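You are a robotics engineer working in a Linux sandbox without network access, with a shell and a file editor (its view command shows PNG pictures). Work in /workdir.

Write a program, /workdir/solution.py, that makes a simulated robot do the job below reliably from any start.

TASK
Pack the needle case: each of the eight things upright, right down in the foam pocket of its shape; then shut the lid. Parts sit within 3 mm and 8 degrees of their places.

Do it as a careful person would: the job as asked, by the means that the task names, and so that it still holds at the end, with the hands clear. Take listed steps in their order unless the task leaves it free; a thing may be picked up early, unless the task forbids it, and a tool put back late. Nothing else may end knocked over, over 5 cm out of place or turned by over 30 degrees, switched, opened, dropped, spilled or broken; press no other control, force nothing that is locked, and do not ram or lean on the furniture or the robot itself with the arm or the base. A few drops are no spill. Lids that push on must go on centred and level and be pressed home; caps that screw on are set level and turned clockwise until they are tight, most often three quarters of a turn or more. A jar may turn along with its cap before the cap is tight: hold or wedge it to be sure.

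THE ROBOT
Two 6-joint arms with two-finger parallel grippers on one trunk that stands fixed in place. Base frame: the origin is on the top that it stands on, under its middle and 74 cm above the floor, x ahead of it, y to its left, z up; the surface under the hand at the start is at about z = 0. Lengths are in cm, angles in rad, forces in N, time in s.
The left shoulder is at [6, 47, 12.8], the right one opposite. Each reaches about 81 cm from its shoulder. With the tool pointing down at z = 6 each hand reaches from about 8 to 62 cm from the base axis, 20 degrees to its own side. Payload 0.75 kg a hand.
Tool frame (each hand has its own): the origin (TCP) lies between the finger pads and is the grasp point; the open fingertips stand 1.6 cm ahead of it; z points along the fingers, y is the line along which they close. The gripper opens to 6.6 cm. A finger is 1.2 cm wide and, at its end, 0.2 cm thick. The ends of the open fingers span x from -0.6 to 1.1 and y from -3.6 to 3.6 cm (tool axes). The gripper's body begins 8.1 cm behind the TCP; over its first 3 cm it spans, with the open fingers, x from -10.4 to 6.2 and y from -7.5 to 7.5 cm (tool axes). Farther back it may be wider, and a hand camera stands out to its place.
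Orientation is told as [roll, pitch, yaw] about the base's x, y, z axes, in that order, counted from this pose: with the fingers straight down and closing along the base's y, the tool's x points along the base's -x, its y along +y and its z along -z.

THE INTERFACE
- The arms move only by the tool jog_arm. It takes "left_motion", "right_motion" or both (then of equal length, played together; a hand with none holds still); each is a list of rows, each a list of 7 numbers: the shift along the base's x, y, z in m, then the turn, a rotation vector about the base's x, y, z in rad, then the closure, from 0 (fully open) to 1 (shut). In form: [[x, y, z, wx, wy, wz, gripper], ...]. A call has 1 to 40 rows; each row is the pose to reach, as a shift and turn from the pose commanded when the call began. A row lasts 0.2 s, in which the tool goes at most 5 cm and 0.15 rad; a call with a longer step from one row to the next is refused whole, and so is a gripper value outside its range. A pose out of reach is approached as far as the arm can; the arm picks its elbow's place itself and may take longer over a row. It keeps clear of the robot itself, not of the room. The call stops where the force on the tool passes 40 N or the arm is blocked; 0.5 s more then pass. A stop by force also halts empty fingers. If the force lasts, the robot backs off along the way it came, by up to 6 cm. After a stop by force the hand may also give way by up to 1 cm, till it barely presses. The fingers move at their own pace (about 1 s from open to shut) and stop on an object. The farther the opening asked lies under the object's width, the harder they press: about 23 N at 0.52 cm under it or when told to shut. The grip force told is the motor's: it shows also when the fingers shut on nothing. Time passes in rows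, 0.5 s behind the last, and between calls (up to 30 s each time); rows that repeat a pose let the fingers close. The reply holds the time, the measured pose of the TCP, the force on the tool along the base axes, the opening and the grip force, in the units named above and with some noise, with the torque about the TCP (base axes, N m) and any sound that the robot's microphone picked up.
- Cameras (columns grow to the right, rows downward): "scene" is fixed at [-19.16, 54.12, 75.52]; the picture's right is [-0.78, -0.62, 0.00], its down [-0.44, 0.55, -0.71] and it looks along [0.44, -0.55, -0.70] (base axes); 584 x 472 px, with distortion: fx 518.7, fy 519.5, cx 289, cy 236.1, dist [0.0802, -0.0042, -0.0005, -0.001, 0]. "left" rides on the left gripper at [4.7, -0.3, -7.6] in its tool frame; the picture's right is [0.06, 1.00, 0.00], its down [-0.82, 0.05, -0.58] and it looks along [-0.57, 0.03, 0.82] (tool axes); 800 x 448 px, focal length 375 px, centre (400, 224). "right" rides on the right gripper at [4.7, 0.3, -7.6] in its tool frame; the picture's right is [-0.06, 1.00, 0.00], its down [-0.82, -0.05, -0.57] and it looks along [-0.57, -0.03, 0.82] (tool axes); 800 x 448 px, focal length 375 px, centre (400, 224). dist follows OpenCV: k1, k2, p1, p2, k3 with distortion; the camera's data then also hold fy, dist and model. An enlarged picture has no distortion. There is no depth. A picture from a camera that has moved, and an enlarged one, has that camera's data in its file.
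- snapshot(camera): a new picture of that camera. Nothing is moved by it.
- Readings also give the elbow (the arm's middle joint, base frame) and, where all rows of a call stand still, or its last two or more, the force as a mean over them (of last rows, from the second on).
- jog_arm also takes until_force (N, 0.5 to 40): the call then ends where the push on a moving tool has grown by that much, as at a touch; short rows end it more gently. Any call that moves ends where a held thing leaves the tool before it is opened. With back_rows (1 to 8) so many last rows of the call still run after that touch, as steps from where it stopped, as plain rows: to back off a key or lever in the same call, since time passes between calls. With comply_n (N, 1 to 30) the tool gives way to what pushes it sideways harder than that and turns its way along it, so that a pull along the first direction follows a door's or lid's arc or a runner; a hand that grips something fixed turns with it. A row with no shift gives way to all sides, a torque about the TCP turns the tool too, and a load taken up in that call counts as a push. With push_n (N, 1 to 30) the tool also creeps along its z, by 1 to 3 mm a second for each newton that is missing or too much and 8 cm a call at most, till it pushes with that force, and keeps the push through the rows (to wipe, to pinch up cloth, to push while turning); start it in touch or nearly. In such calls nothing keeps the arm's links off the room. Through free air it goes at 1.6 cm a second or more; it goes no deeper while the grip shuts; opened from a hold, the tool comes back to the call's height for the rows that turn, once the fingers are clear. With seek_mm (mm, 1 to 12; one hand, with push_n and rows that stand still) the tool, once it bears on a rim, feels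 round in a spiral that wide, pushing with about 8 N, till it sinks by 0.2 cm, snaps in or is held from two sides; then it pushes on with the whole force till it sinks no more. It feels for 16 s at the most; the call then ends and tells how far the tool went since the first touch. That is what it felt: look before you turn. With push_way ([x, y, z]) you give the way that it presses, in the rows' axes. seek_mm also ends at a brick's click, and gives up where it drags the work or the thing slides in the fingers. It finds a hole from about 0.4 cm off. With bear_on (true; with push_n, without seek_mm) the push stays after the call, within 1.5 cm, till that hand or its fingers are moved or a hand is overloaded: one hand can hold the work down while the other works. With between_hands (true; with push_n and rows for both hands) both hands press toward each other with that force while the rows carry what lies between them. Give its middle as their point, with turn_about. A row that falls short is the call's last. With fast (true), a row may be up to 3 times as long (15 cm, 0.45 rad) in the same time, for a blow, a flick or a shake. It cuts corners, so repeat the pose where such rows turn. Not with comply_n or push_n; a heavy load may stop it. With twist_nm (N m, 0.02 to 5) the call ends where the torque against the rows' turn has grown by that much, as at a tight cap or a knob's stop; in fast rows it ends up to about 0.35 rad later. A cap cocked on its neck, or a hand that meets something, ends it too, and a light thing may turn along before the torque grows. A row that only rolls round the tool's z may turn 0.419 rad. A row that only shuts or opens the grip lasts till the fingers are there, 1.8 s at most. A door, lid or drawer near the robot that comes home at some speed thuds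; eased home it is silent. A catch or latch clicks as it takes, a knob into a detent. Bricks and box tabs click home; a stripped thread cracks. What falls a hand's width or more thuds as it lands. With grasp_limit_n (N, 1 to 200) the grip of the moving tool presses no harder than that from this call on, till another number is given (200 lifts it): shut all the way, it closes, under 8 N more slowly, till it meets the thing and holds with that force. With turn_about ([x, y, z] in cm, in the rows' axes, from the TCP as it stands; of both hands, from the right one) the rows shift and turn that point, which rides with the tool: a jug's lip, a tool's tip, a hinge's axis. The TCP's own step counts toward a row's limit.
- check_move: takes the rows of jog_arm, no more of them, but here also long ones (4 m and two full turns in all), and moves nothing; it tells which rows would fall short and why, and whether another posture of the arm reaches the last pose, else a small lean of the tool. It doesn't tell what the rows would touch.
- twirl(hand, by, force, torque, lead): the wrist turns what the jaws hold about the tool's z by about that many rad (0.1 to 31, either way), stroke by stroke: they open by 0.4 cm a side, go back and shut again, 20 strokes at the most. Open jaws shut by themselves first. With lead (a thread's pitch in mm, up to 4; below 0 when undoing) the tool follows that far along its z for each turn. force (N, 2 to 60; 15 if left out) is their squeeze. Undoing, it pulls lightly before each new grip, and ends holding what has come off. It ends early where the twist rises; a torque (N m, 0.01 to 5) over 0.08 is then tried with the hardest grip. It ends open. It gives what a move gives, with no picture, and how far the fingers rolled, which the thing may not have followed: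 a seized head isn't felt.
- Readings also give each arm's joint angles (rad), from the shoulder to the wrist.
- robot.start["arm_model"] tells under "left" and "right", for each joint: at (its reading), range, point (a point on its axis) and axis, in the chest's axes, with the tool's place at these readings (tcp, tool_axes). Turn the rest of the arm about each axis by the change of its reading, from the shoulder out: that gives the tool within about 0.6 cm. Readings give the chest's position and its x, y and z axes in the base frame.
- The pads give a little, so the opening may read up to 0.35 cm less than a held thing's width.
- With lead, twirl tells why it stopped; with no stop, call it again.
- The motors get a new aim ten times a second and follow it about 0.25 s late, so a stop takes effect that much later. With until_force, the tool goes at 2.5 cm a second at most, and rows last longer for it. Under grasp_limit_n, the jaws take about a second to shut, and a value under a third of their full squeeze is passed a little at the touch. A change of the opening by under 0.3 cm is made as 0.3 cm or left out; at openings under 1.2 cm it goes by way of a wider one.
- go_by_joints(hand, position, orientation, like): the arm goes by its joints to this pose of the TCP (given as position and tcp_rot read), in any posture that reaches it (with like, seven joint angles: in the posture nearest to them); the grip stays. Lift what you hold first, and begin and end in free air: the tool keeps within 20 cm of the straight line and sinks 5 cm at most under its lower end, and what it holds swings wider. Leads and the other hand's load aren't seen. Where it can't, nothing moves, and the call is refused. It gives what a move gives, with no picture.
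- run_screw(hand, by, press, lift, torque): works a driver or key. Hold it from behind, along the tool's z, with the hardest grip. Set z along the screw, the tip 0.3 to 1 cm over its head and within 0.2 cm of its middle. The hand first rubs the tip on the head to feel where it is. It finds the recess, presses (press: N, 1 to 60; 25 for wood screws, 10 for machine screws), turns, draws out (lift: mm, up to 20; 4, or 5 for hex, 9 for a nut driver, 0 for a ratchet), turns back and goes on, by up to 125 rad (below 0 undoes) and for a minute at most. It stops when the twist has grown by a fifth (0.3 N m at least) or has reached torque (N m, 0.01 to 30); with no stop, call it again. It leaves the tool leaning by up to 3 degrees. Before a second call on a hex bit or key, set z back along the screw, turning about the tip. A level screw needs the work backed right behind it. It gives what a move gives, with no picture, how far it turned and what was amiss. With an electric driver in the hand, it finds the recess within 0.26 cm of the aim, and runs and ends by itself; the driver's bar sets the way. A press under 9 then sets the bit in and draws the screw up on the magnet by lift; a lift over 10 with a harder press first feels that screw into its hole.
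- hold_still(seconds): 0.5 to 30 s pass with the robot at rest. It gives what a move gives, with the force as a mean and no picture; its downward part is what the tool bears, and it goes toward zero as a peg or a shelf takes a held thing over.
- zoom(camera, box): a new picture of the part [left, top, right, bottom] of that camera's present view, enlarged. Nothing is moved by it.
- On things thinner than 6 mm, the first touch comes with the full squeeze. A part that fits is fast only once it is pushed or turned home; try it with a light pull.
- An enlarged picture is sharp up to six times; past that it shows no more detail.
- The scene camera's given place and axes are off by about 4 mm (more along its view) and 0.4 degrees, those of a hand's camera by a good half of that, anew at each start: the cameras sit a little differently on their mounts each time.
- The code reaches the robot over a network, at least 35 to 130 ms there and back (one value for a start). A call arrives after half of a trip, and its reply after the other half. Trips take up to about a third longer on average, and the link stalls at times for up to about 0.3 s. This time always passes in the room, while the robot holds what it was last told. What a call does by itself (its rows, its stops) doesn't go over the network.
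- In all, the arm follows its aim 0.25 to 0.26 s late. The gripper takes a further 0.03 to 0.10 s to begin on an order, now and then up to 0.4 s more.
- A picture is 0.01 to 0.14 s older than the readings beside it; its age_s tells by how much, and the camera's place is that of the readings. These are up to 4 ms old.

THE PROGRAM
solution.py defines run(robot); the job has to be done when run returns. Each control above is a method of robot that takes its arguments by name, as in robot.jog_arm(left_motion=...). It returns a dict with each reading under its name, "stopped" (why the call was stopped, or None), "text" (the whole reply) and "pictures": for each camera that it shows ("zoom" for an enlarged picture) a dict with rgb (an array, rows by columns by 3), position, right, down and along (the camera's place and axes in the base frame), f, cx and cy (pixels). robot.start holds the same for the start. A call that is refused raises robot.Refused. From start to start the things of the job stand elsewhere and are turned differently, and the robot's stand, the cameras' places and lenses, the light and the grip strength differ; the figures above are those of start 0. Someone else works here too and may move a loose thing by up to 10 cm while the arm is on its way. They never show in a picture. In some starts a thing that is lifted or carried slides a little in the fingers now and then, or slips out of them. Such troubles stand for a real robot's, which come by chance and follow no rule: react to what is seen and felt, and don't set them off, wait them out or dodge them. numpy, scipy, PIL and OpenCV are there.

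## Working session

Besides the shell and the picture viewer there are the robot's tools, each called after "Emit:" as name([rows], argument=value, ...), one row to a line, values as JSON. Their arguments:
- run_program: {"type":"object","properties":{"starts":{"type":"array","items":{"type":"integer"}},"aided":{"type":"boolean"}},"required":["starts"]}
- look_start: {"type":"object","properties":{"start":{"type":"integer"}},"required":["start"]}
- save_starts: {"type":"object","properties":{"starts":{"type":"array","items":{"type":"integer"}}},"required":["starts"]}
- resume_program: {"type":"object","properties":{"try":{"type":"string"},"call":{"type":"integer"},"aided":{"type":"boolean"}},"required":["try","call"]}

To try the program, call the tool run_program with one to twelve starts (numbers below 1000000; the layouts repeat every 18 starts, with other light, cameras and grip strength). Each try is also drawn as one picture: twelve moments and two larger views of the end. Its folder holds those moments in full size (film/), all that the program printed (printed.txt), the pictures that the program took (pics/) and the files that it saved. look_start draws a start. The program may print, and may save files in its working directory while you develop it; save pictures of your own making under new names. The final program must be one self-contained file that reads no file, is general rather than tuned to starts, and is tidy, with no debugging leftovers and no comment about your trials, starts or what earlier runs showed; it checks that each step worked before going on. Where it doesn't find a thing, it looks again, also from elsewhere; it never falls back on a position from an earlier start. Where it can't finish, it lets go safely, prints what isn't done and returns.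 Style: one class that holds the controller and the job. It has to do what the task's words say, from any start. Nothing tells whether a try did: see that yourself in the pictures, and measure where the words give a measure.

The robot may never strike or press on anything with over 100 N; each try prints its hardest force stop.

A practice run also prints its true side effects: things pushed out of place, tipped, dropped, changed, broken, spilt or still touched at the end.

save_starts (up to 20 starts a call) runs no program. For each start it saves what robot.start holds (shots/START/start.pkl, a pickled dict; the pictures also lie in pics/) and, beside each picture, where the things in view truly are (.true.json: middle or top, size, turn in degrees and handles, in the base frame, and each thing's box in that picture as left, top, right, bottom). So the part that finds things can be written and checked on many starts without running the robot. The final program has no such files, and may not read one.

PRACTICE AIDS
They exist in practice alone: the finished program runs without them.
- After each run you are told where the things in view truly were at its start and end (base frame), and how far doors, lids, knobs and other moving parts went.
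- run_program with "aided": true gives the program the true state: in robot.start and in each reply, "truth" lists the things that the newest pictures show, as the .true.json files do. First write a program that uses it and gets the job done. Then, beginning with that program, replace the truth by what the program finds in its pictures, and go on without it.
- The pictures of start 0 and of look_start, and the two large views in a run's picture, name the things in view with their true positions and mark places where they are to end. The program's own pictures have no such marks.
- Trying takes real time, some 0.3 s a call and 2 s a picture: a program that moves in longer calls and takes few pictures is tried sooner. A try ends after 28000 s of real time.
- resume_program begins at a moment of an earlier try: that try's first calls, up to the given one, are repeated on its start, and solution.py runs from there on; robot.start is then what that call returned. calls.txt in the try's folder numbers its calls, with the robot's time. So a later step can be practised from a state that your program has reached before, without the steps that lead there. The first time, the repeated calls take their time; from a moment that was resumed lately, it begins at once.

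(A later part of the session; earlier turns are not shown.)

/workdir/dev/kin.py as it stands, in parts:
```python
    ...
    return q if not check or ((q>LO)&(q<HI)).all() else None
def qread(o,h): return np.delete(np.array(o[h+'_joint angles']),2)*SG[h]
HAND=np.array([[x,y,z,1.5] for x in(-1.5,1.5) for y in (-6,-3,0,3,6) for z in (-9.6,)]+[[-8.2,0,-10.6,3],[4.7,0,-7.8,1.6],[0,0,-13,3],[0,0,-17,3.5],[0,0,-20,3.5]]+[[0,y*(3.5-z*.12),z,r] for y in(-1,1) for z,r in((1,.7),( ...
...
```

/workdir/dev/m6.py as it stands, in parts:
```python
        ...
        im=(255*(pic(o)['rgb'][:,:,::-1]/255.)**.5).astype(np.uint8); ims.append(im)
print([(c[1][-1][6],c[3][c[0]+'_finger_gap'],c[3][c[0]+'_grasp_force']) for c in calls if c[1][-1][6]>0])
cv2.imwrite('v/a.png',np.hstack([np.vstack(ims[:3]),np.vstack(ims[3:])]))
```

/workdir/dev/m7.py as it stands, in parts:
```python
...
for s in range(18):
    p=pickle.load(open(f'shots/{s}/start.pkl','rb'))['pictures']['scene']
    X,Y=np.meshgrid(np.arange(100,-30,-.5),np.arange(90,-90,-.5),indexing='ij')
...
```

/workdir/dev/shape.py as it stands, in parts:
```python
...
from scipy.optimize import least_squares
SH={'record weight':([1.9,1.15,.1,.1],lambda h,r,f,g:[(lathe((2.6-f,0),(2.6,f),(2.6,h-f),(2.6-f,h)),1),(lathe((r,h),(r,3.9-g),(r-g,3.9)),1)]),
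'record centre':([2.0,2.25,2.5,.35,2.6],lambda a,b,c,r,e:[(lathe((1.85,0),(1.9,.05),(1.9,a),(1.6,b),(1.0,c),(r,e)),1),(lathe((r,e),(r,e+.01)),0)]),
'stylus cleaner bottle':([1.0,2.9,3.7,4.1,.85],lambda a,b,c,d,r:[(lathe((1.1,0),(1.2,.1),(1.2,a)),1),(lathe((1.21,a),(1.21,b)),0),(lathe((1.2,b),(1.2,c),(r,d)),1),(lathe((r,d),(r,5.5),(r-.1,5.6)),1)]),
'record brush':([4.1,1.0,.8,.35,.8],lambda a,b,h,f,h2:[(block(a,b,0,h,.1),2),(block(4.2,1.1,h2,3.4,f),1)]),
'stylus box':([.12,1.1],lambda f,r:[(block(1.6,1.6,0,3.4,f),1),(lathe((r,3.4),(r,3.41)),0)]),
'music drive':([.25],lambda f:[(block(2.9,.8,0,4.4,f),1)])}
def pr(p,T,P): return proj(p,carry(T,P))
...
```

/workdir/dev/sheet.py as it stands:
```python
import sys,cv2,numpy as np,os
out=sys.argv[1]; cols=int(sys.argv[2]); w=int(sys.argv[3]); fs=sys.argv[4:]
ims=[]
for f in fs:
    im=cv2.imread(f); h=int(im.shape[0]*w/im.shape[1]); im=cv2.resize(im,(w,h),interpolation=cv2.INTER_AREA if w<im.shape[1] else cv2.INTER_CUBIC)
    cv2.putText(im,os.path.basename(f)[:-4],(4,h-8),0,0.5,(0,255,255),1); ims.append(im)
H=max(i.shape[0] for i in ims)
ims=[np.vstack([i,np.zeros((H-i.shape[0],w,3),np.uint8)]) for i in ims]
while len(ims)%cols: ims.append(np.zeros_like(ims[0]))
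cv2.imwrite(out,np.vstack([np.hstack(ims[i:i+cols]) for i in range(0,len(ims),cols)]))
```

```bash
cd /workdir; python3 dev/sheet.py v/a.png 4 480 $(for i in 0 1 2 3 4 5 6 7 8 9 10 11; do echo shots/$i/pics/000_scene.png; done); python3 - <<'E'
import json
for i in range(18):
    T=json.load(open(f'/workdir/shots/{i}/pics/000_scene.true.json'))
    if isinstance(T,dict): T=T.get('things',T)
    print(i,' '.join('%s(%.0f,%.0f,%.0f)'%(t['name'].split()[-1][:5],*(t.get('centre') or t.get('top'))[:2],t.get('yaw',0)) for t in T))
E
```

```text
0 case(29,2,8) weigh(27,-27,-143) centr(14,31,77) centr(53,-32,29) bottl(10,17,-143) brush(12,-16,-110) box(21,26,18) box(28,-46,-157) drive(10,4,170) lid(26,17,0)
1 case(33,-2,-89) weigh(27,-22,57) centr(36,36,64) centr(28,-38,25) bottl(19,14,114) brush(48,-24,16) box(58,18,25) box(46,-39,-32) drive(51,8,-178) lid(48,-2,0)
2 case(33,-1,132) weigh(20,-25,69) centr(31,38,28) centr(2,-21,156) bottl(30,19,121) brush(44,-35,-60) box(51,19,-87) box(34,-32,-166) drive(13,18,36) lid(22,-12,0)
3 case(36,4,119) weigh(38,-27,141) centr(12,1,60) centr(17,-15,142) bottl(26,37,-115) brush(29,-24,53) box(48,29,67) box(47,-17,85) drive(13,10,-142) lid(23,-3,0)
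4 case(23,-1,-158) weigh(40,-42,-163) centr(39,21,-167) centr(28,-45,-135) bottl(24,38,-161) brush(49,-10,84) box(45,32,-119) box(45,-26,-36) drive(51,23,139) lid(29,-15,0)
5 case(43,-5,61) weigh(23,-21,-135) centr(16,34,-8) centr(38,-31,48) bottl(31,25,-19) brush(26,-33,175) box(41,37,89) box(50,-32,-56) drive(24,43,77)
6 case(29,1,-159) weigh(6,-11,-23) centr(13,25,-88) centr(21,-28,-116) bottl(28,29,-156) brush(43,-24,132) box(22,26,131) box(42,-38,-120) drive(35,19,-129) lid(35,-14,0)
7 case(37,3,-164) weigh(14,4,-172) centr(5,11,16) centr(47,-15,-148) bottl(33,33,19) brush(7,-25,-128) box(22,22,-34) box(13,-4,109) drive(11,34,-72) lid(41,-11,0)
8 case(52,-6,154) weigh(38,-48,-171) centr(19,33,87) centr(23,-8,-137) bottl(52,15,-107) brush(21,-21,-19) box(26,9,-123) box(26,-34,-99) drive(36,14,78) lid(45,-19,0)
9 case(39,-7,74) weigh(41,-35,73) centr(28,34,-138) centr(12,-35,97) bottl(42,17,-131) brush(12,-26,-159) box(16,7,-48) box(27,-40,133) drive(31,17,71) lid(25,-3,0)
10 case(44,5,107) weigh(41,-33,-174) centr(41,40,-80) centr(44,-23,-48) bottl(28,25,-35) brush(26,-15,-15) box(24,-6,-168) box(17,-32,-87) drive(61,28,-176) lid(29,0,0)
11 case(34,-9,-97) weigh(18,-28,95) centr(38,24,-123) centr(19,-36,-5) bottl(13,22,16) brush(27,-37,-61) box(53,2,-135) box(40,-40,-151) drive(13,-5,78) lid(49,-11,0)
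12 case(24,0,1) weigh(21,-30,-54) centr(44,4,145) centr(34,-27,-153) bottl(52,10,-71) brush(15,-16,166) box(18,23,-151) box(35,-33,108) drive(28,26,172) lid(24,15,0)
13 case(26,-3,-166) weigh(16,-23,-68) centr(28,17,-33) centr(19,-46,-173) bottl(44,30,-99) box(26,29,125) box(46,-9,-73) drive(16,14,-141) lid(30,-18,0)
14 case(50,-3,5) weigh(63,-27,-80) centr(49,29,38) centr(29,-32,20) bottl(32,21,-40) brush(35,-28,-77) box(46,16,-173) box(28,-12,-10) drive(24,25,-175) lid(48,12,0)
15 case(37,-7,16) weigh(40,-38,64) centr(36,24,-7) centr(8,-29,36) bottl(46,32,-146) brush(46,-26,65) box(28,16,168) box(22,-34,-130) drive(15,16,107) lid(33,8,0)
16 case(39,5,-167) weigh(51,-20,140) centr(36,24,-70) centr(14,-22,-77) bottl(21,24,48) brush(20,-11,-108) box(21,34,143) box(28,-18,-123) drive(21,16,0) lid(42,-10,0)
17 case(47,-2,-25) weigh(23,-29,121) centr(37,35,-146) centr(26,-47,50) bottl(20,4,27) brush(50,-40,63) box(31,20,130) box(36,-29,163) drive(18,-10,69) lid(53,12,0)
```

View /workdir/v/a.png

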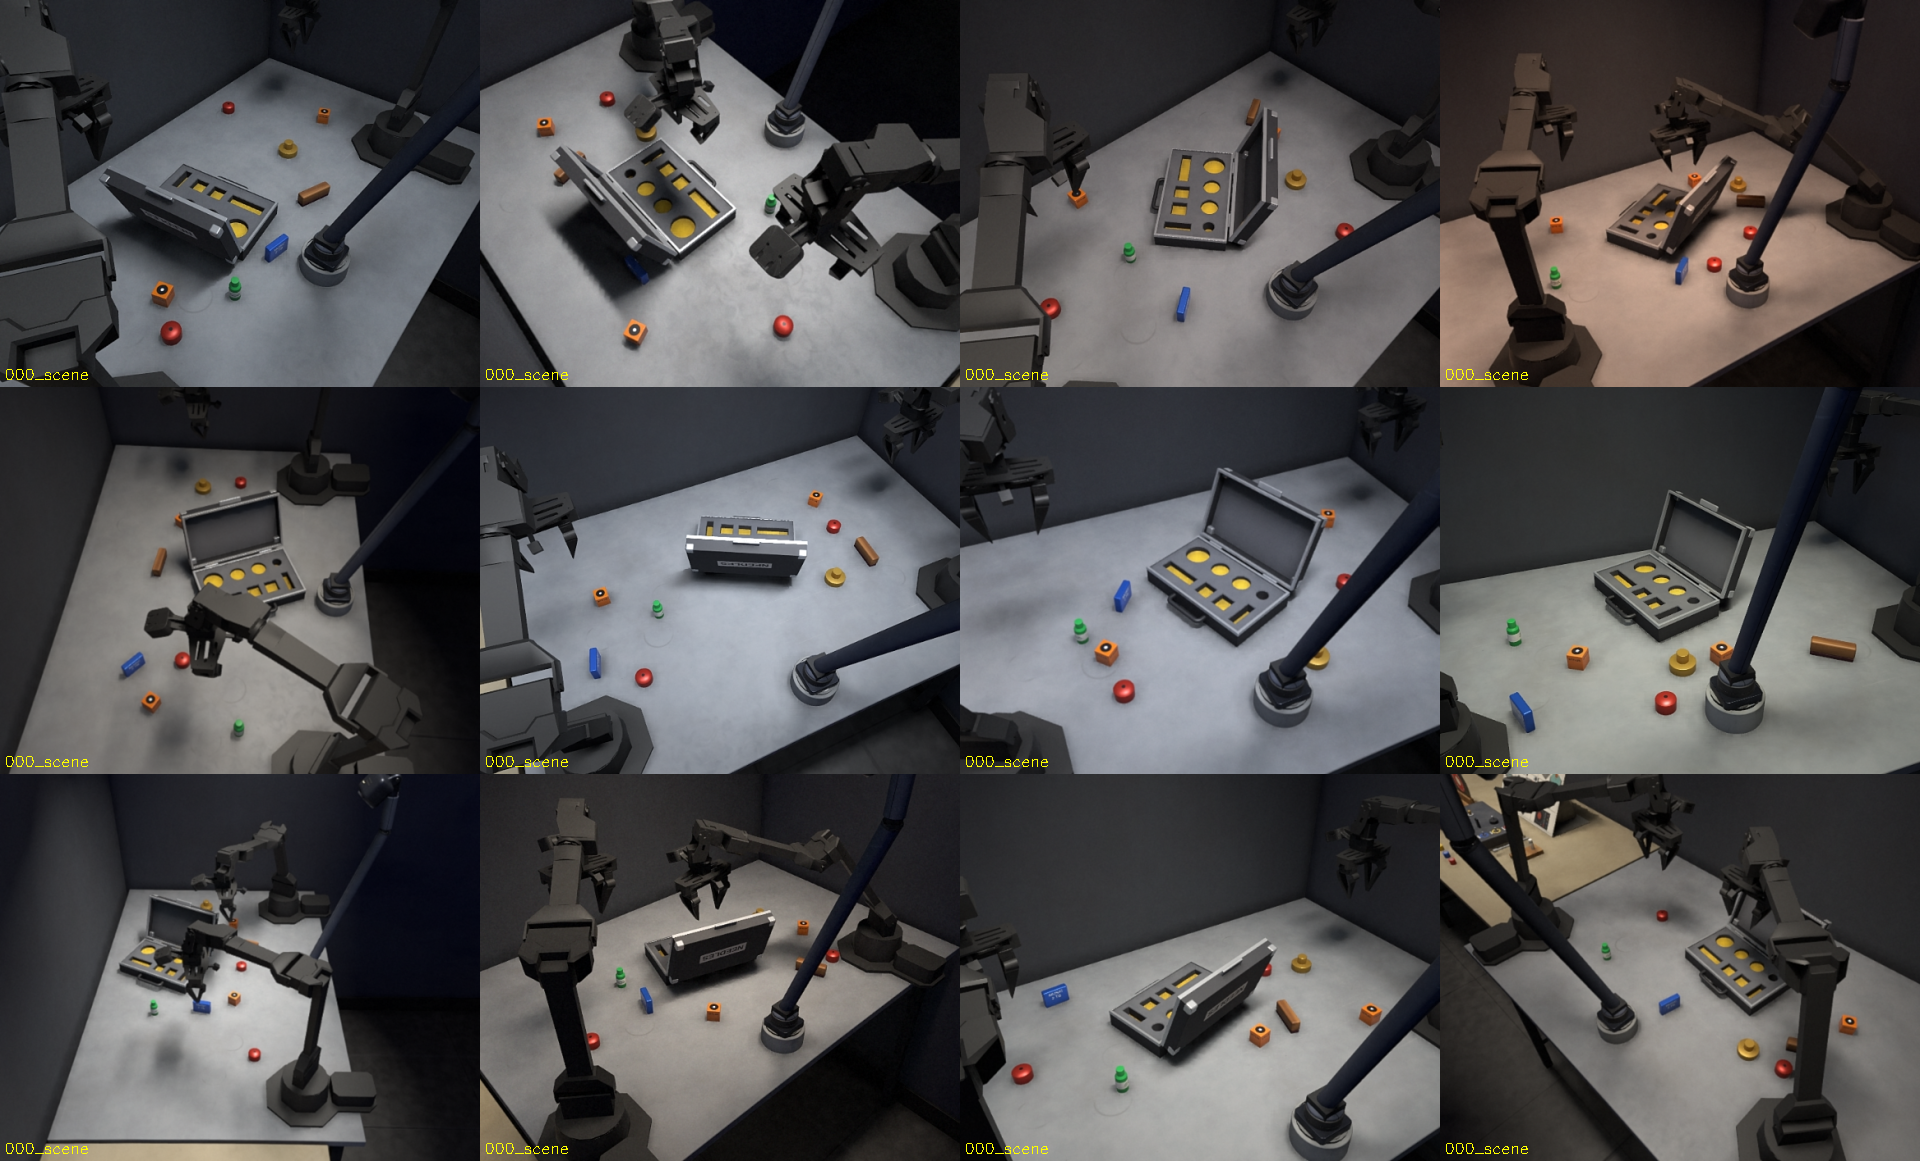

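```bash
cd /workdir; python3 - <<'E'
import pickle,numpy as np
np.set_printoptions(precision=2,suppress=True,linewidth=200)
for i in (0,1,5,8,14):
    s=pickle.load(open(f'shots/{i}/start.pkl','rb'))
    print(i,s['chest position'],s['left_position'],s['right_position'])
m=s['arm_model']['left']; print(m.keys() if isinstance(m,dict) else len(m)); print(m)
G=pickle.load(open('dev/G.pkl','rb')); print({k:round(float(v),2) for k,v in G.items()})
E
```

```text
0 [-0.0, -0.03, 12.81] [27.61, 31.54, 35.62] [39.51, -46.9, 20.25]
1 [-0.01, 0.0, 12.81] [33.69, 34.77, 31.1] [28.74, -0.59, 22.21]
5 [0.01, 0.01, 12.8] [28.56, 42.22, 34.36] [39.44, -46.99, 20.18]
8 [-0.0, -0.01, 12.79] [35.59, 28.71, 22.6] [27.88, -7.1, 25.01]
14 [0.0, -0.02, 12.8] [29.33, 29.95, 35.15] [28.68, -2.17, 26.39]
dict_keys(['at', 'range', 'point', 'axis', 'slides', 'tcp', 'tool_axes'])
{'at': [0.63094, -0.14085, 0.0, 1.30778, 0.00035, 1.99369, 0.62954], 'range': [[-3.05433, 3.05433], [-1.81514, 1.22173], [0.0, 0.0], [0.03491, 3.10669], [-3.05433, 3.05433], [-1.8326, 2.19911], [-3.05433, 3.05433]], 'point': [[6.0, 47.0, -4.8], [6.0, 47.0, 0.0], [6.0, 47.0, 0.0], [7.36, 46.01, 30.54], [22.21, 35.16, 38.4], [29.63, 29.73, 42.33], [29.47, 29.85, 31.86]], 'axis': [[0.0, 0.0, -1.0], [0.59, 0.8074, 0.0], [0.0, 0.0, 0.0], [0.59, 0.8074, 0.0], [-0.7425, 0.5425, -0.393], [0.5901, 0.8073, -0.0004], [0.0156, -0.0109, 0.9998]], 'slides': [False, False, False, False, False, False, False], 'tcp': [29.33, 29.95, 22.36], 'tool_axes': [[-0.9999, 0.0008, 0.0148], [0.0009, 0.9999, 0.0109], [-0.0148, 0.0109, -0.9998]]}
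{'zf': 4.2, 'c': 0.15, 'd': 0.16, 'hx': 13.53, 'hx2': 13.53, 'hy': 8.04, 'hy2': 8.04, 'rim': 0.48, 'zr': 4.58, 'w_x': -9.0, 'w_y': 3.5, 'w_a': 2.68, 'w_z': 2.84, 'c1_x': 4.2, 'c1_y': 3.5, 'c1_a': 1.98, 'c1_z': 3.24, 'c2_x': -2.0, 'c2_y': 3.5, 'c2_a': 1.98, 'c2_z': 3.24, 'bo_x': 9.8, 'bo_y': 3.8, 'bo_a': 1.28, 'bo_z': 0.84, 'b1_x': 5.4, 'b1_y': -3.5, 'b1_a': 1.68, 'b1_b': 1.68, 'b1_z': 2.64, 'b2_x': 0.4, 'b2_y': -3.5, 'b2_a': 1.68, 'b2_b': 1.68, 'b2_z': 2.64, 'br_x': -7.4, 'br_y': -3.7, 'br_a': 4.28, 'br_b': 1.18, 'br_z': 2.64, 'dr_x': 10.3, 'dr_y': -3.2, 'dr_a': 0.88, 'dr_b': 2.98, 'dr_z': 1.64}
```

```bash
mkdir -p /workdir/src; cd /workdir; cat > src/00_head.py <<'E'
"""Packs the needle case and shuts its lid.

Lengths are in cm, angles in rad, and poses are 4 x 4 matrices in the base frame. The arms read their
poses wrongly by some degrees, so the case, whose shape is known, serves to calibrate the arms and the
cameras. Each thing is then measured on the table, in the fingers and in its pocket.
"""
from types import SimpleNamespace as Record

import cv2
import numpy as np
from scipy.sparse.csgraph import dijkstra
from scipy.spatial.transform import Rotation

# ---------------------------------------------------------------------------------------------- geometry

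X, Y, Z = 0, 1, 2


def shift(x=0.0, y=0.0, z=0.0):
    """A translation; arrays give a stack of them."""
    offset = np.stack(np.broadcast_arrays(x, y, z), -1)
    pose = np.tile(np.eye(4), offset.shape[:-1] + (1, 1))
    pose[..., :3, 3] = offset
    return pose


def turn(axis, angle):
    """A rotation about a coordinate axis; an array gives a stack of them."""
    pose = np.tile(np.eye(4), np.shape(angle) + (1, 1))
    i, j = (axis + 1) % 3, (axis + 2) % 3
    pose[..., i, i] = pose[..., j, j] = np.cos(angle)
    pose[..., j, i] = np.sin(angle)
    pose[..., i, j] = -np.sin(angle)
    return pose


def nudge(step):
    """The pose of a shift and a rotation vector, given as six numbers."""
    step = np.array(step, float)
    pose = shift(step[..., 0], step[..., 1], step[..., 2])
    pose[..., :3, :3] = Rotation.from_rotvec(step[..., 3:]).as_matrix()
    return pose


def change(start, end):
    """The shift and the rotation vector, in base axes, that lead from one pose to another."""
    spin = Rotation.from_matrix(end[..., :3, :3] @ np.swapaxes(start[..., :3, :3], -1, -2))
    return np.concatenate([end[..., :3, 3] - start[..., :3, 3], spin.as_rotvec()], -1)


def moved(pose, step):
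    """The pose after such a change."""
    result = nudge(step) @ pose
    result[..., :3, 3] = pose[..., :3, 3] + np.asarray(step)[..., :3]
    return result


def inverse(pose):
    return np.linalg.inv(pose)


def carry(pose, points):
    """Points (n x 3) taken through a pose or a stack of poses."""
    return np.atleast_2d(points) @ np.swapaxes(pose[..., :3, :3], -1, -2) + pose[..., None, :3, 3]


def length(vectors):
    return np.linalg.norm(vectors, axis=-1)


def grid(*values):
    """All combinations of the values, one to a row."""
    return np.stack(np.meshgrid(*values, indexing='ij'), -1).reshape(-1, len(values)).astype(float)


def circle(count):
    return np.linspace(0, 2 * np.pi, count, endpoint=False)


def box(pose, half, radius=0.0):
    """An obstacle: a box that is padded all round by the radius."""
    return Record(into=inverse(pose), half=np.array(half, float), radius=radius)


def distances(points, boxes):
    """How far each point lies outside the nearest of the boxes."""
    flat = points.reshape(-1, 3).T.astype(np.float32)
    least = np.full(flat.shape[1], 99.0, np.float32)
    for solid in boxes:
        into, half = solid.into.astype(np.float32), solid.half.astype(np.float32)
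        beyond = np.abs(into[:3, :3] @ flat + into[:3, 3:]) - half[:, None]
        outside = np.sqrt((np.maximum(beyond, 0) ** 2).sum(0))
        least = np.minimum(least, outside + np.minimum(beyond.max(0), 0) - solid.radius)
    return least.reshape(points.shape[:-1])


def hidden(eye, points, boxes):
    """Whether a box lies between the eye and each point."""
    hit = np.zeros(np.broadcast_shapes(np.shape(eye), points.shape)[:-1], bool)
    for solid in boxes:
        start, half = carry(solid.into, eye), solid.half + solid.radius
        way = carry(solid.into, points) - start + 1e-9
        first, second = (-half - start) / way, (half - start) / way
        enter, leave = np.minimum(first, second).max(-1), np.maximum(first, second).min(-1)
        hit |= (enter < leave) & (enter < 1) & (leave > 0)
    return hit


# ---------------------------------------------------------------------------------------------- the robot

ARMS = ('left', 'right')
SIDE = {'left': 1, 'right': -1}
JOINT_SIGNS = {'left': np.array([-1, 1, 1, -1, 1, -1]), 'right': np.ones(6)}
SHOULDER_X, SHOULDER_Y, SHOULDER_Z = 6.0, 47.0, 12.8
UPPER_ARM, ELBOW_OFFSET, FOREARM, HAND = 30.0, 6.0, 30.0, 19.97
LOWEST = np.array([-2.6, -1.6, 0.42, -2.4, 0.25, -2.9])
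HIGHEST = np.array([2.6, 1.17, 2.9, 2.4, 2.1, 2.9])
SAG = np.array([0, -0.025, -0.004, 0, 0, 0])
PLAY = np.array([0.005, 0.010, 0.006, 0.002, 0.002, 0.005])
OPEN = 6.6
DOWN = turn(Y, np.pi)
PINCH = shift(0.37, 0.0, 1.5)

# Balls (x, y, z, radius) in the tool frame that cover the hand. A finger's y counts from its pad.
FINGER_BALLS = np.array([[x, y, z, radius] for xs, y, z, radius in (
    ((0.0, 0.75), 0.1, 1.45, 0.15), ((-0.1, 0.7), 0.35, 0.7, 0.5), ((-0.35, 0.7), 0.65, -0.5, 0.85),
    ((-0.6, 0.75), 1.05, -2.0, 1.2), ((-1.1, 0.3, 1.7), 1.4, -4.0, 1.6), ((-1.0, 1.7), 1.4, -6.2, 1.8)) for x in xs])
HAND_BALLS = np.array([[x, y, -9.6, 2.3] for x in (-1.4, 1.4) for y in (-6, -3, 0, 3, 6)] + [
    [4.7, 0, -8.3, 2.2], [-8.6, -1.1, -9.9, 2.4], [-8.6, 1.1, -9.9, 2.4], [-6.8, 0, -12.2, 3.4],
    [0, 0, -13, 4.3], [0, 0, -16.5, 4.2], [0, 0, -20, 4.5]])
FINGER_SHAPES = [np.array([[0.87, 0.18, 1.58], [0.87, 0, 1.58], [-0.13, 0, 1.6], [-0.13, 0.18, 1.6],
                           [-2.5, 0.65, -4.9], [2.15, 3.05, -4.9], [2.15, 0.65, -4.9], [-2.5, 3.05, -4.9]]),
                 np.array([[x, y, z] for x, z in ((1.5, -2), (2.85, -4.3), (3.0, -5.3), (-1, -4.5), (1, -6))
                           for y in (0.45, 1.0 - 0.4 * z)])]
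MAST = [box(shift(z=2.5), (0, 0, 2.5), 5.8),
        box(shift(-7.9, 0, 31) @ turn(Y, -0.3), (0, 0, 27), 3.0)]


def limbs(arm, joints):
    """The poses of upper arm, forearm and tool at these joint angles."""
    waist, shoulder, elbow, roll, pitch, twist = np.moveaxis(joints, -1, 0)
    upper = shift(SHOULDER_X, SIDE[arm] * SHOULDER_Y, SHOULDER_Z) @ turn(Z, waist) @ turn(Y, shoulder)
    fore = upper @ shift(ELBOW_OFFSET, 0, UPPER_ARM) @ turn(Y, elbow)
    return upper, fore, fore @ shift(z=FOREARM) @ turn(Z, roll) @ turn(Y, pitch) @ turn(Z, twist) @ shift(z=HAND)


def tool_pose(arm, joints):
    return limbs(arm, joints)[2]


def solve_joints(arm, tool):
    """The joint angles that put the tool at a pose; not numbers where it is out of reach."""
    wrist = tool[..., :3, 3] - HAND * tool[..., :3, Z] - [SHOULDER_X, SIDE[arm] * SHOULDER_Y, SHOULDER_Z]
    upper, offset = np.hypot(UPPER_ARM, ELBOW_OFFSET), np.arctan2(ELBOW_OFFSET, UPPER_ARM)
    cosine = (length(wrist) ** 2 - upper ** 2 - FOREARM ** 2) / (2 * upper * FOREARM)
    bend = np.arccos(np.where(np.abs(cosine) <= 1, cosine, np.nan))
    waist = np.arctan2(wrist[..., Y], wrist[..., X])
    shoulder = (np.arctan2(length(wrist[..., :2]), wrist[..., Z]) - offset
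                - np.arctan2(FOREARM * np.sin(bend), upper + FOREARM * cosine))
    rest = turn(Y, -shoulder - bend - offset) @ turn(Z, -waist) @ tool
    return np.stack([waist, shoulder, bend + offset, np.arctan2(rest[..., Y, Z], rest[..., X, Z]),
                     np.arccos(np.clip(rest[..., Z, Z], -1, 1)), np.arctan2(rest[..., Z, Y], -rest[..., Z, X])], -1)


def reserve(joints):
    """How far the joints stay from their limits; negative where a pose can't be reached."""
    return np.nan_to_num(np.minimum(joints - LOWEST, HIGHEST - joints).min(-1), nan=-1.0)


def arm_balls(arm, joints, gap):
    """Centres and radii of balls that cover the arm."""
    upper, fore, tool = limbs(arm, joints)
    finger = FINGER_BALLS + [0, gap / 2, 0, 0]
    parts = [(tool, np.vstack([finger, finger * [1, -1, 1, 1], HAND_BALLS])),
             (fore, grid([0], [0], np.arange(0, 30, 4.5), [4.5])), (upper, grid([0], [0], [14, 22, 29], [5.0]))]
    return (np.concatenate([carry(pose, balls[:, :3]) for pose, balls in parts], -2),
            np.concatenate([balls[:, 3] for _, balls in parts]))


# ---------------------------------------------------------------------------------------------- the things

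def lathe(*profile):
    """Points on a turned shape, from (radius, height) pairs."""
    return np.array([[r * np.cos(angle), r * np.sin(angle), z] for r, z in profile for angle in circle(40)])


def block(half_x, half_y, low, high, fillet):
    """Points on a box with rounded edges."""
    ways = np.array([way for way in grid(range(3), range(3), range(3)) if way.max() == 2])
    corner = np.array([half_x, half_y, (high - low) / 2]) - fillet + fillet * ways / length(ways)[:, None]
    return np.vstack([corner * signs for signs in grid([-1, 1], [-1, 1], [-1, 1])]) + [0, 0, (low + high) / 2]


def grip(width, height, slide=0.0, across=Y, lean=np.pi, price=0.0):
    """Ways to pinch a thing across an axis: tool poses in its frame, each with the width and a price."""
    leans, slides = grid(np.arange(-lean, lean, np.pi / 36), np.unique(np.linspace(-slide, slide, 5))).T
    axes = {X: [turn(Z, np.pi / 2)], Y: [np.eye(4)], Z: [turn(X, np.pi / 2), turn(X, -np.pi / 2)]}[across]
    return [Record(pose=shift(x, 0, height) @ axis @ turn(Y, angle) @ DOWN @ inverse(PINCH), width=width,
                   price=price + 0.5 * abs(x)) for axis in axes for angle, x in zip(leans, slides)]


# Lowest and highest hue in degrees, and least saturation.
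COLOURS = {'red': (-16, 11, 0.42), 'orange': (12, 36, 0.38), 'wood': (11, 37, 0.33), 'brass': (33, 58, 0.38),
           'yellow': (36, 66, 0.35), 'green': (105, 165, 0.3), 'blue': (-160, -122, 0.3)}

# A thing stands on the origin of its frame, with its length along x, and looks the same in so many
# turns about z. It is a stack of convex slabs, each of which has the thing's colour or not.
ROUND = 24
WEIGHT = Record(
    name='record weight', half=np.array([2.6, 2.6, 1.95]), turns=ROUND, colour='brass',
    slabs=[(lathe((2.57, 0), (2.6, 0.03), (2.6, 1.77), (2.57, 1.8)), True),
           (lathe((1.2, 1.8), (1.2, 3.81), (1.11, 3.9)), True)],
    grips=grip(2.4, 2.6, lean=np.pi / 3) + grip(5.2, 0.9, price=3.0))
CENTRE = Record(
    name='record centre', half=np.array([1.9, 1.9, 1.3]), turns=ROUND, colour='red',
    slabs=[(lathe((1.85, 0), (1.9, 0.05), (1.9, 2.08), (1.6, 2.35), (1.0, 2.5), (0.36, 2.6)), True),
           (lathe((0.36, 2.6), (0.36, 2.61)), False)],
    grips=grip(3.8, 1.55, lean=np.pi / 3) + grip(3.8, 0.9, price=3.0))
BOTTLE = Record(
    name='stylus cleaner bottle', half=np.array([1.2, 1.2, 2.8]), turns=ROUND, colour='green',
    slabs=[(lathe((1.1, 0), (1.2, 0.1), (1.2, 1.15)), True), (lathe((1.21, 1.15), (1.21, 2.95)), False),
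           (lathe((1.2, 2.95), (1.2, 3.72), (0.81, 4.1)), True), (lathe((0.81, 4.1), (0.81, 5.5), (0.71, 5.6)), True)],
    grips=grip(1.6, 4.65, lean=np.pi / 3) + grip(2.4, 2.6, price=3.0))
BRUSH = Record(
    name='record brush', half=np.array([4.2, 1.1, 1.7]), turns=2, colour='wood',
    slabs=[(block(4.07, 0.97, 0, 0.8, 0.1), False), (block(4.2, 1.1, 0.8, 3.4, 0.4), True)],
    grips=grip(2.2, 2.15, slide=2.4) + grip(2.2, 1.4, price=3.0) + grip(3.4, 1.7, slide=2.4, across=Z, price=3.0))
STYLUS_BOX = Record(
    name='stylus box', half=np.array([1.6, 1.6, 1.7]), turns=4, colour='orange',
    slabs=[(block(1.6, 1.6, 0, 3.4, 0.16), True), (lathe((1.08, 3.4), (1.08, 3.41)), False)],
    grips=grip(3.2, 2.2) + grip(3.2, 1.6, price=3.0))
DRIVE = Record(
    name='music drive', half=np.array([2.9, 0.8, 2.2]), turns=2, colour='blue',
    slabs=[(block(2.9, 0.8, 0, 4.4, 0.24), True)],
    grips=grip(1.6, 3.2, slide=1.6) + grip(5.8, 3.2, across=X, price=3.0)
    + grip(1.6, 2.2, price=3.0) + grip(5.8, 2.2, across=X, price=4.0))
KINDS = (WEIGHT, CENTRE, BOTTLE, BRUSH, STYLUS_BOX, DRIVE)


def middle(thing):
    return carry(thing.pose, [0, 0, thing.kind.half[Z]])[0]


def thing_box(thing):
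    return box(thing.pose @ shift(z=thing.kind.half[Z]), thing.kind.half)


def alike(kind):
    """The turns after which a thing looks the same."""
    return turn(Z, circle(kind.turns))


def resting(kind):
    """The ways in which a thing can lie with its middle over the origin, each with the number of
    quarter turns in the fingers that it takes to stand it up."""
    ways = [(np.eye(4), 0), (turn(Y, np.pi / 2), 1), (turn(Y, np.pi), 2)]
    if kind.turns == 2:
        ways.append((turn(X, np.pi / 2), 1 if 2 * kind.half[X] < OPEN else 2))
    return [(shift(z=np.abs(way[Z, :3]) @ kind.half) @ way @ shift(z=-kind.half[Z]), steps) for way, steps in ways]


# ---------------------------------------------------------------------------------------------- the case

# The case's frame lies on the table under the middle of the foam, with y toward the hinge.
CASE_X, CASE_Y, RIM_Z, RIM_WIDTH, FOAM_Z = 13.53, 8.04, 4.58, 0.48, 4.2
CHAMFER, CLEARANCE = 0.155, 0.08
HINGE = shift(0, 8.3, 4.6)
LID_OPEN, LID_LENGTH, LID_DEPTH = np.radians(110), 16.34, 3.5
POCKETS = [(WEIGHT, shift(-9.0, 3.5, 2.8)), (CENTRE, shift(-2.0, 3.5, 3.2)), (CENTRE, shift(4.2, 3.5, 3.2)),
           (BOTTLE, shift(9.8, 3.8, 0.8)), (BRUSH, shift(-7.4, -3.7, 2.6)), (STYLUS_BOX, shift(0.4, -3.5, 2.6)),
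           (STYLUS_BOX, shift(5.4, -3.5, 2.6)), (DRIVE, shift(10.3, -3.2, 1.6) @ turn(Z, np.pi / 2))]


def rectangle(half_x, half_y, count):
    """Points along the sides of a rectangle, and the outward normals there."""
    normals = np.repeat([[1.0, 0, 0], [0, 1, 0], [-1, 0, 0], [0, -1, 0]], count, 0)
    along = np.tile(np.linspace(-0.82, 0.82, count), 4)[:, None] * np.cross([0, 0, 1], normals)
    return (normals + along) * [half_x, half_y, 0], normals


def pocket_edge(kind):
    """Points round the floor of the pocket for a thing, and the outward normals there."""
    if kind.turns == ROUND:
        return lathe((kind.half[X] + CLEARANCE, 0)), lathe((1, 0))
    return rectangle(*kind.half[:2] + CLEARANCE, 9)


def pocket_margin(kind, points):
    """How far points lie within the pocket's walls, seen from above."""
    if kind.turns == ROUND:
        return kind.half[X] + CLEARANCE - length(points[..., :2])
    return (kind.half[:2] + CLEARANCE - np.abs(points[..., :2])).min(-1)


# ---------------------------------------------------------------------------------------------- calibration

# The unknowns: joint offsets, camera mounts, the case's x, y and yaw, and what is amiss in a single view.
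OFFSETS = {'left': slice(0, 6), 'right': slice(6, 12)}
MOUNTS = {'left': slice(12, 18), 'right': slice(18, 24), 'scene': slice(24, 30)}
CASE, VIEW = slice(30, 33), slice(33, 39)
VIEW_SPREAD = np.array([0.04] * 3 + [0.0012] * 3)
SPREAD = np.r_[[0.02, 0.01, 0.01, 0.04, 0.025, 0.04] * 2, ([0.3] * 3 + [0.005] * 3) * 2, [0.6] * 3, [0.008] * 3,
               20, 20, 1, VIEW_SPREAD]
E
cat > src/10_pictures.py <<'E'


# ---------------------------------------------------------------------------------------------- pictures

def project(view, points):
    """The pixels of points that are given in the camera's frame."""
    return view.centre + view.focal * points[..., :2] / np.maximum(points[..., Z:], 0.05)


def pixels_of(view, points):
    """The pixels of points that are given in the base frame."""
    return project(view, carry(inverse(view.pose), points))


def rays(view, pixels):
    """The directions of pixels in the base frame, scaled to a depth of one."""
    return np.c_[(np.atleast_2d(pixels) - view.centre) / view.focal, np.ones(np.size(pixels) // 2)] @ view.pose[:3, :3].T


def sample(image, pixels):
    pixels = np.clip(pixels, -9, 9999).astype(np.float32)
    return cv2.remap(image, pixels[..., 0], pixels[..., 1], cv2.INTER_LINEAR)


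def paint(image, pixels, value):
    """Fills the convex hull of the pixels."""
    hull = cv2.convexHull(np.round(np.clip(pixels, -9999, 9999) * 16).astype(np.int32))
    cv2.fillConvexPoly(image, hull, value, shift=4)


def colour_mask(view, colour):
    """One where the view has this colour, else zero."""
    if colour not in view.masks:
        low, high, least = COLOURS[colour]
        hue, saturation, value = np.moveaxis(view.hsv, -1, 0)
        match = ((hue - low) % 360 < high - low) & (saturation > least) & (saturation * value > 9)
        view.masks[colour] = match.astype(np.float32)
    return view.masks[colour]


def profiles(image, pixels, normals, radius):
    """The image along lines across edge points, in steps of half a pixel, and the offsets of the steps."""
    offsets = np.arange(-radius - 1.5, radius + 1.6, 0.5)
    lines = pixels[:, None] + offsets[:, None] * normals[:, None]
    aside = normals[:, None, ::-1] * [1.5, -1.5]
    return (sample(image, lines - aside) + sample(image, lines) + sample(image, lines + aside)) / 3, offsets


def peaks(strength, preference, offsets):
    """Where each row of strengths has its most preferred peak, and how strong that is."""
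    before, here, after = strength[:, :-2], strength[:, 1:-1], strength[:, 2:]
    score = np.where((here >= before) & (here >= after), (strength * preference)[:, 1:-1], 0)
    best = np.arange(len(score)), score.argmax(1)
    fine = 0.25 * (before[best] - after[best]) / np.minimum(before[best] - 2 * here[best] + after[best], -1e-6)
    return offsets[1:-1][best[1]] + np.clip(fine, -0.25, 0.25), score[best]


def converge(view, place, doubt, stages):
    """Fits a model to edges in a view.

    `place` turns steps of the unknowns, whose covariance is `doubt`, into poses of the model in the base
    frame as the view sees it. Each stage is a radius in pixels and a function that, given a pose and that
    radius, returns model points, the pixels where they were found and the normals of the edges there.
    Gives the step, its covariance and the number of points that fit.
    """
    size, into = len(doubt), inverse(view.pose)
    step, left, fitting = np.zeros(size), doubt, 0
    for radius, match in stages:
        points, pixels, normals = match(place(step), radius)
        for _ in range(3):
            seen = project(view, carry(into @ place(step + 1e-5 * np.eye(size + 1, size, -1)), points))
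            errors = ((seen - pixels) * normals).sum(-1)
            slopes = (errors[1:] - errors[0]) / 1e-5
            pulls = slopes / (1 + (errors[0] / max(0.7, radius / 4)) ** 2) / max(1.2, radius / 3) ** 2
            left = doubt @ inverse(np.eye(size) + pulls @ slopes.T @ doubt)
            step = left @ pulls @ (slopes.T @ step - errors[0])
            fitting = np.sum(np.abs(errors[0]) < 1.3)
    return step, (left + left.T) / 2, fitting


def case_edges(eye, pockets):
    """The edges of the case's rim and of these pockets that show from an eye, in the case's frame.

    Gives points, normals that point to the brighter or yellower side, and whether yellow marks the edge.
    """
    outer, outward = rectangle(CASE_X, CASE_Y, 25)
    parts = [(outer + [0, 0, RIM_Z], -outward, outward[:, Y] < 0.5, False),
             (outer - RIM_WIDTH * outward + [0, 0, RIM_Z], outward, np.ones(len(outer), bool), False)]
    for pocket in pockets:
        floor, normals = pocket_edge(pocket.kind)
        depth, local = FOAM_Z - pocket.seat[Z, 3], carry(inverse(pocket.seat), eye)
        lip = floor + [0, 0, depth - CHAMFER]
        bevel_shows = ((local - lip) * ([0, 0, 1] - normals)).sum(1) > 0
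        lip[~bevel_shows] += CHAMFER * (normals[~bevel_shows] + [0, 0, 1])
        behind = pocket_margin(pocket.kind, lip - (local - lip) * lip[:, Z:] / (local - lip)[:, Z:])
        above = pocket_margin(pocket.kind, floor + (local - floor) * depth / local[:, Z:])
        lip, floor, normals = carry(pocket.seat, lip), carry(pocket.seat, floor), normals @ pocket.seat[:3, :3].T
        parts += [(lip, -normals, behind > 0.15, True), (lip, normals, behind < -0.15, False),
                  (floor + [0, 0, 0.04], -normals, above > 0.2, True)]
    return (np.vstack([points[shows] for points, _, shows, _ in parts]),
            np.vstack([normals[shows] for _, normals, shows, _ in parts]),
            np.concatenate([np.full(shows.sum(), yellow) for _, _, shows, yellow in parts]))
E
cat > src/20_motion.py <<'E'


class Packer:
    """The controller and the job."""

    class Trouble(Exception):
        """A step that can't be done as planned."""

    def __init__(self, robot):
        self.robot = robot
        self.reading = robot.start
        self.random = np.random.default_rng(0)
        self.bias, self.doubt = np.zeros(len(SPREAD)), np.diag(SPREAD ** 2)
        self.case_known, self.lid_angle, self.walls = False, LID_OPEN, []
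        self.pockets = [Record(kind=kind, seat=seat, filled=False, failures=0) for kind, seat in POCKETS]
        self.loose = []
        self.white = {name: self.white_of(picture['rgb']) for name, picture in robot.start['pictures'].items()}
        self.hands = {}
        for arm in ARMS:
            self.hands[arm] = Record(
                aim=self.read_joints(arm) + SAG, sag=SAG.copy(), play=PLAY.copy(), gap=OPEN, held=None, slack=2.0,
                mount=inverse(tool_pose(arm, self.read_joints(arm))) @ self.camera_of(robot.start['pictures'][arm]))

    # ------------------------------------------------------------------------------------------ moving

    def read_joints(self, arm):
        """The joint angles as read, refined by the finer reading of the tool's position."""
        joints = np.delete(self.reading[arm + '_joint angles'], 2) * JOINT_SIGNS[arm]
        places = tool_pose(arm, joints + 1e-4 * np.eye(7, 6, -1))[:, :3, 3]
        slopes = (places[1:] - places[0]) / 1e-4
        miss = self.reading[arm + '_position'] - places[0]
        return joints + slopes @ np.linalg.solve(slopes.T @ slopes + 400 * np.eye(3), miss)

    def joints(self, arm):
        return self.read_joints(arm) + self.bias[OFFSETS[arm]]

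    def tool(self, arm):
        return tool_pose(arm, self.joints(arm))

    def command(self, arm, aims):
        """Sends joint aims, one to a row. Tells whether the arm went through them without a stop."""
        hand = self.hands[arm]
        for first in range(0, len(aims), 40):
            part = aims[first:first + 40]
            steps = change(tool_pose(arm, hand.aim), tool_pose(arm, part)) * [0.01, 0.01, 0.01, 1, 1, 1]
            rows = np.c_[steps, np.full(len(part), 1 - hand.gap / OPEN)]
            self.reading = self.robot.jog_arm(**{arm + '_motion': rows.tolist()})
            hand.aim = part[-1]
            if self.reading['stopped']:
                hand.aim = self.read_joints(arm) + hand.sag
                return False
        return True

    def drive(self, arm, path, free=True):
        """Leads the arm along a path of true joint angles.

        The aims run ahead of the path by what gravity and friction take from each joint. Moves through
        free air teach how much that is.
        """
        hand, before = self.hands[arm], self.read_joints(arm)
        path = path - self.bias[OFFSETS[arm]]
        ways, way = [], np.zeros(6)
        for step in np.diff(np.vstack([before, path]), axis=0):
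            way = np.where(np.abs(step) > 2e-4, np.sign(step), way)
            ways.append(way)
        aims = path + hand.sag + hand.play * np.array(ways)
        if not self.command(arm, np.vstack([aims, aims[-1]])):
            raise self.Trouble(f"the {arm} arm was stopped: {self.reading['stopped']}")
        if free:
            after = self.read_joints(arm)
            lag = hand.aim - after
            sliding = (after - before) * way > 0.0015
            hand.sag = np.where(sliding, lag - hand.play * way, np.clip(hand.sag, lag - hand.play, lag + hand.play))

    @staticmethod
    def span(arm, start, end):
        """The length of a move in joint space, with turns counted at the hand's outer parts."""
        poses = tool_pose(arm, np.linspace(start, end, 7))
        steps = change(poses[:-1], poses[1:])
        return np.maximum(length(steps[:, :3]), 22 * length(steps[:, 3:])).max() * 6

    def swing(self, arm, goal):
        """Moves straight through joint space, starting and ending gently."""
        start = self.joints(arm)
        share = np.linspace(0, 1, 3 + int(self.span(arm, start, goal) / 1.6))[1:, None]
        self.drive(arm, start + (goal - start) * share ** 2 * (3 - 2 * share))

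    def glide(self, arm, pose, pace=0.7, free=True):
        """Moves the tool in a straight line, by `pace` in each row."""
        start = self.tool(arm)
        step = change(start, pose)
        count = 1 + int(max(length(step[:3]), 12 * length(step[3:])) / pace)
        path = solve_joints(arm, moved(start, np.linspace(0, 1, count + 1)[1:, None] * step))
        if not np.abs(np.diff(np.vstack([self.joints(arm), path]), axis=0)).max() < 0.5:
            raise self.Trouble(f'the {arm} arm has no straight way to its goal')
        self.drive(arm, path, free)

    def settle(self, arm, pose, tolerance=0.08):
        """Glides to a pose and corrects until the fingertips are there. Gives the shift that is left."""
        for _ in range(6):
            miss = change(self.tool(arm) @ PINCH, pose @ PINCH)
            if length(miss[:3] * [1, 1, 0.5]) < tolerance and length(miss[3:]) < tolerance / 4:
                break
            self.glide(arm, pose)
        return change(self.tool(arm) @ PINCH, pose @ PINCH)[:3]

    def set_gap(self, arm, gap):
        """Opens or shuts the fingers, and gives the opening that they come to."""
        hand = self.hands[arm]
        hand.gap = float(np.clip(gap, 0, OPEN))
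        self.command(arm, np.tile(hand.aim, (3, 1)))
        return self.reading[arm + '_finger_gap']

    # ------------------------------------------------------------------------------------------ finding ways

    def case_pose(self, bias=None):
        x, y, yaw = np.moveaxis((self.bias if bias is None else bias)[..., CASE], -1, 0)
        return shift(x, y) @ turn(Z, yaw)

    def lid_pose(self, angle):
        return self.case_pose() @ HINGE @ turn(X, -angle)

    def lid_boxes(self, angle):
        lid = self.lid_pose(angle)
        return [box(lid @ shift(0, CASE_Y - LID_LENGTH, LID_DEPTH / 2), (CASE_X, CASE_Y, LID_DEPTH / 2)),
                box(lid @ shift(0, -LID_LENGTH - 0.7, 1.5), (3.0, 0.75, 0.5))]

    def case_boxes(self):
        return [box(self.case_pose() @ shift(z=FOAM_Z / 2), (CASE_X, CASE_Y, FOAM_Z / 2)),
                box(self.case_pose() @ shift(0, -9.4, 2.3), (5.5, 1.4, 0.8))]

    def seated(self, pocket):
        """The thing that belongs in a pocket, in its place."""
        return Record(kind=pocket.kind, pose=self.case_pose() @ pocket.seat)

    def thing_boxes(self, but=None):
        things = self.loose + [self.seated(pocket) for pocket in self.pockets if pocket.filled]
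        return [thing_box(thing) for thing in things if thing is not but]

    def room_boxes(self):
        """The table, the walls, the mast, and the feet of the arms."""
        feet = [box(shift(SHOULDER_X - 5, side * SHOULDER_Y), (5, 0, 6), 9.0) for side in SIDE.values()]
        return [box(shift(z=-50), (500, 500, 50))] + self.walls + MAST + feet

    def obstacles(self, but=None):
        if not self.case_known:
            return self.room_boxes() + [box(shift(40, 0), (45, 28, 21.5)), box(shift(), (500, 500, 7))]
        return self.room_boxes() + self.case_boxes() + self.lid_boxes(self.lid_angle) + self.thing_boxes(but)

    def clearances(self, arm, joints, gap, boxes, held=None):
        """How far each ball of the arm, and each corner of a held thing, stays from the boxes."""
        centres, radii = arm_balls(arm, joints, gap)
        clear = distances(centres, boxes) - radii - self.hands[arm].slack
        clear[..., -3:] = np.maximum(clear[..., -3:], distances(centres[..., -3:, :], MAST + self.walls) - radii[-3:])
        if held is None:
            return clear
        corners = grid([-1, 0, 1], [-1, 1], [0, 2]) * held.kind.half
        return np.concatenate([clear, distances(carry(tool_pose(arm, joints) @ held.pose, corners), boxes)], -1)

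    def strain(self, arm, poses, gap, boxes):
        """A price for each tool pose that grows near obstacles and joint limits, and is infinite past them."""
        joints = solve_joints(arm, poses)
        price = np.full(joints.shape[:-1], np.inf)
        good = reserve(joints) > 0
        clear = self.clearances(arm, joints[good], gap, boxes)
        tight = np.exp(-np.maximum(clear, 0) / 0.8).sum(-1) * 0.5 + 2 * np.exp(-reserve(joints[good]) / 0.1)
        price[good] = np.where(clear.min(-1) > 0, tight, np.inf)
        return price

    def route(self, arm, goal):
        """Joint angles to pass through on a clear way to the goal, with a held thing low and upright."""
        held, start, boxes = self.hands[arm].held, self.joints(arm), self.obstacles()
        gap = self.reading[arm + '_finger_gap']
        least = np.minimum(1.2, self.clearances(arm, np.array([start, goal]), gap, boxes, held).min(0) - 0.25)

        def price(first, second):
            span = self.span(arm, first, second)
            joints = np.linspace(first, second, 4 + int(span / 1.2))
            clear = self.clearances(arm, joints, gap, boxes, held)
            if (clear < least).any():
                return np.inf
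            extra = 6 * np.exp(-clear.min(1) / 1.2)
            if held is not None:
                extra += np.maximum((tool_pose(arm, joints) @ held.pose)[:, Z, 3] - 9, 0) / 5
            return 4 + span * (1 + extra.mean())

        for scatter in (1.0, 1.5, 2.0):
            share = np.clip(self.random.uniform(-0.4, 1.4, (500, 1)), 0, 1)
            steps = self.random.normal(size=(500, 6)) * self.random.uniform(0, scatter, (500, 1)) * [9, 9, 9, .1, .1, .3]
            steps[:, Z] = np.abs(steps[:, Z])
            stops = solve_joints(arm, moved(tool_pose(arm, start + share * (goal - start)), steps))
            stops = stops[reserve(stops) > 0]
            stops = stops[self.clearances(arm, stops, gap, boxes, held).min(1) > 1.5][:int(45 * scatter)]
            nodes = np.vstack([start, goal, stops])
            poses = tool_pose(arm, nodes)
            prices = 4 + np.maximum(length(poses[:, None, :3, 3] - poses[:, :3, 3]),
                                    18 * np.abs(nodes[:, None] - nodes).max(-1))
            priced = set()
            while True:
                totals, previous = dijkstra(prices, indices=1, return_predecessors=True)
                if np.isinf(totals[0]):
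                    break
                way = [0]
                while way[-1] != 1:
                    way.append(previous[way[-1]])
                legs = [(i, j) for i, j in zip(way, way[1:]) if (i, j) not in priced]
                if not legs:
                    return nodes[way[1:]]
                for i, j in legs:
                    prices[i, j] = prices[j, i] = price(nodes[i], nodes[j])
                    priced |= {(i, j), (j, i)}
        raise self.Trouble(f'the {arm} arm finds no clear way')

    def travel(self, arm, pose):
        """Takes the tool to a pose, with the other arm out of the way."""
        self.park('left' if arm == 'right' else 'right')
        for joints in self.route(arm, solve_joints(arm, pose)):
            self.swing(arm, joints)

    def park(self, arm):
        home = solve_joints(arm, shift(28, SIDE[arm] * 42, 24) @ DOWN)
        if np.abs(self.joints(arm) - home).max() > 0.15:
            for joints in self.route(arm, home):
                self.swing(arm, joints)

    def rise(self, arm):
        """Lifts the hand by the shoulder alone until it is above the open lid."""
        joints = self.joints(arm)
        while tool_pose(arm, joints)[Z, 3] < 28:
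            joints = joints - [0, 0.02, 0, 0, 0, 0]
        self.swing(arm, joints)
E
```

```text
(no output)
```

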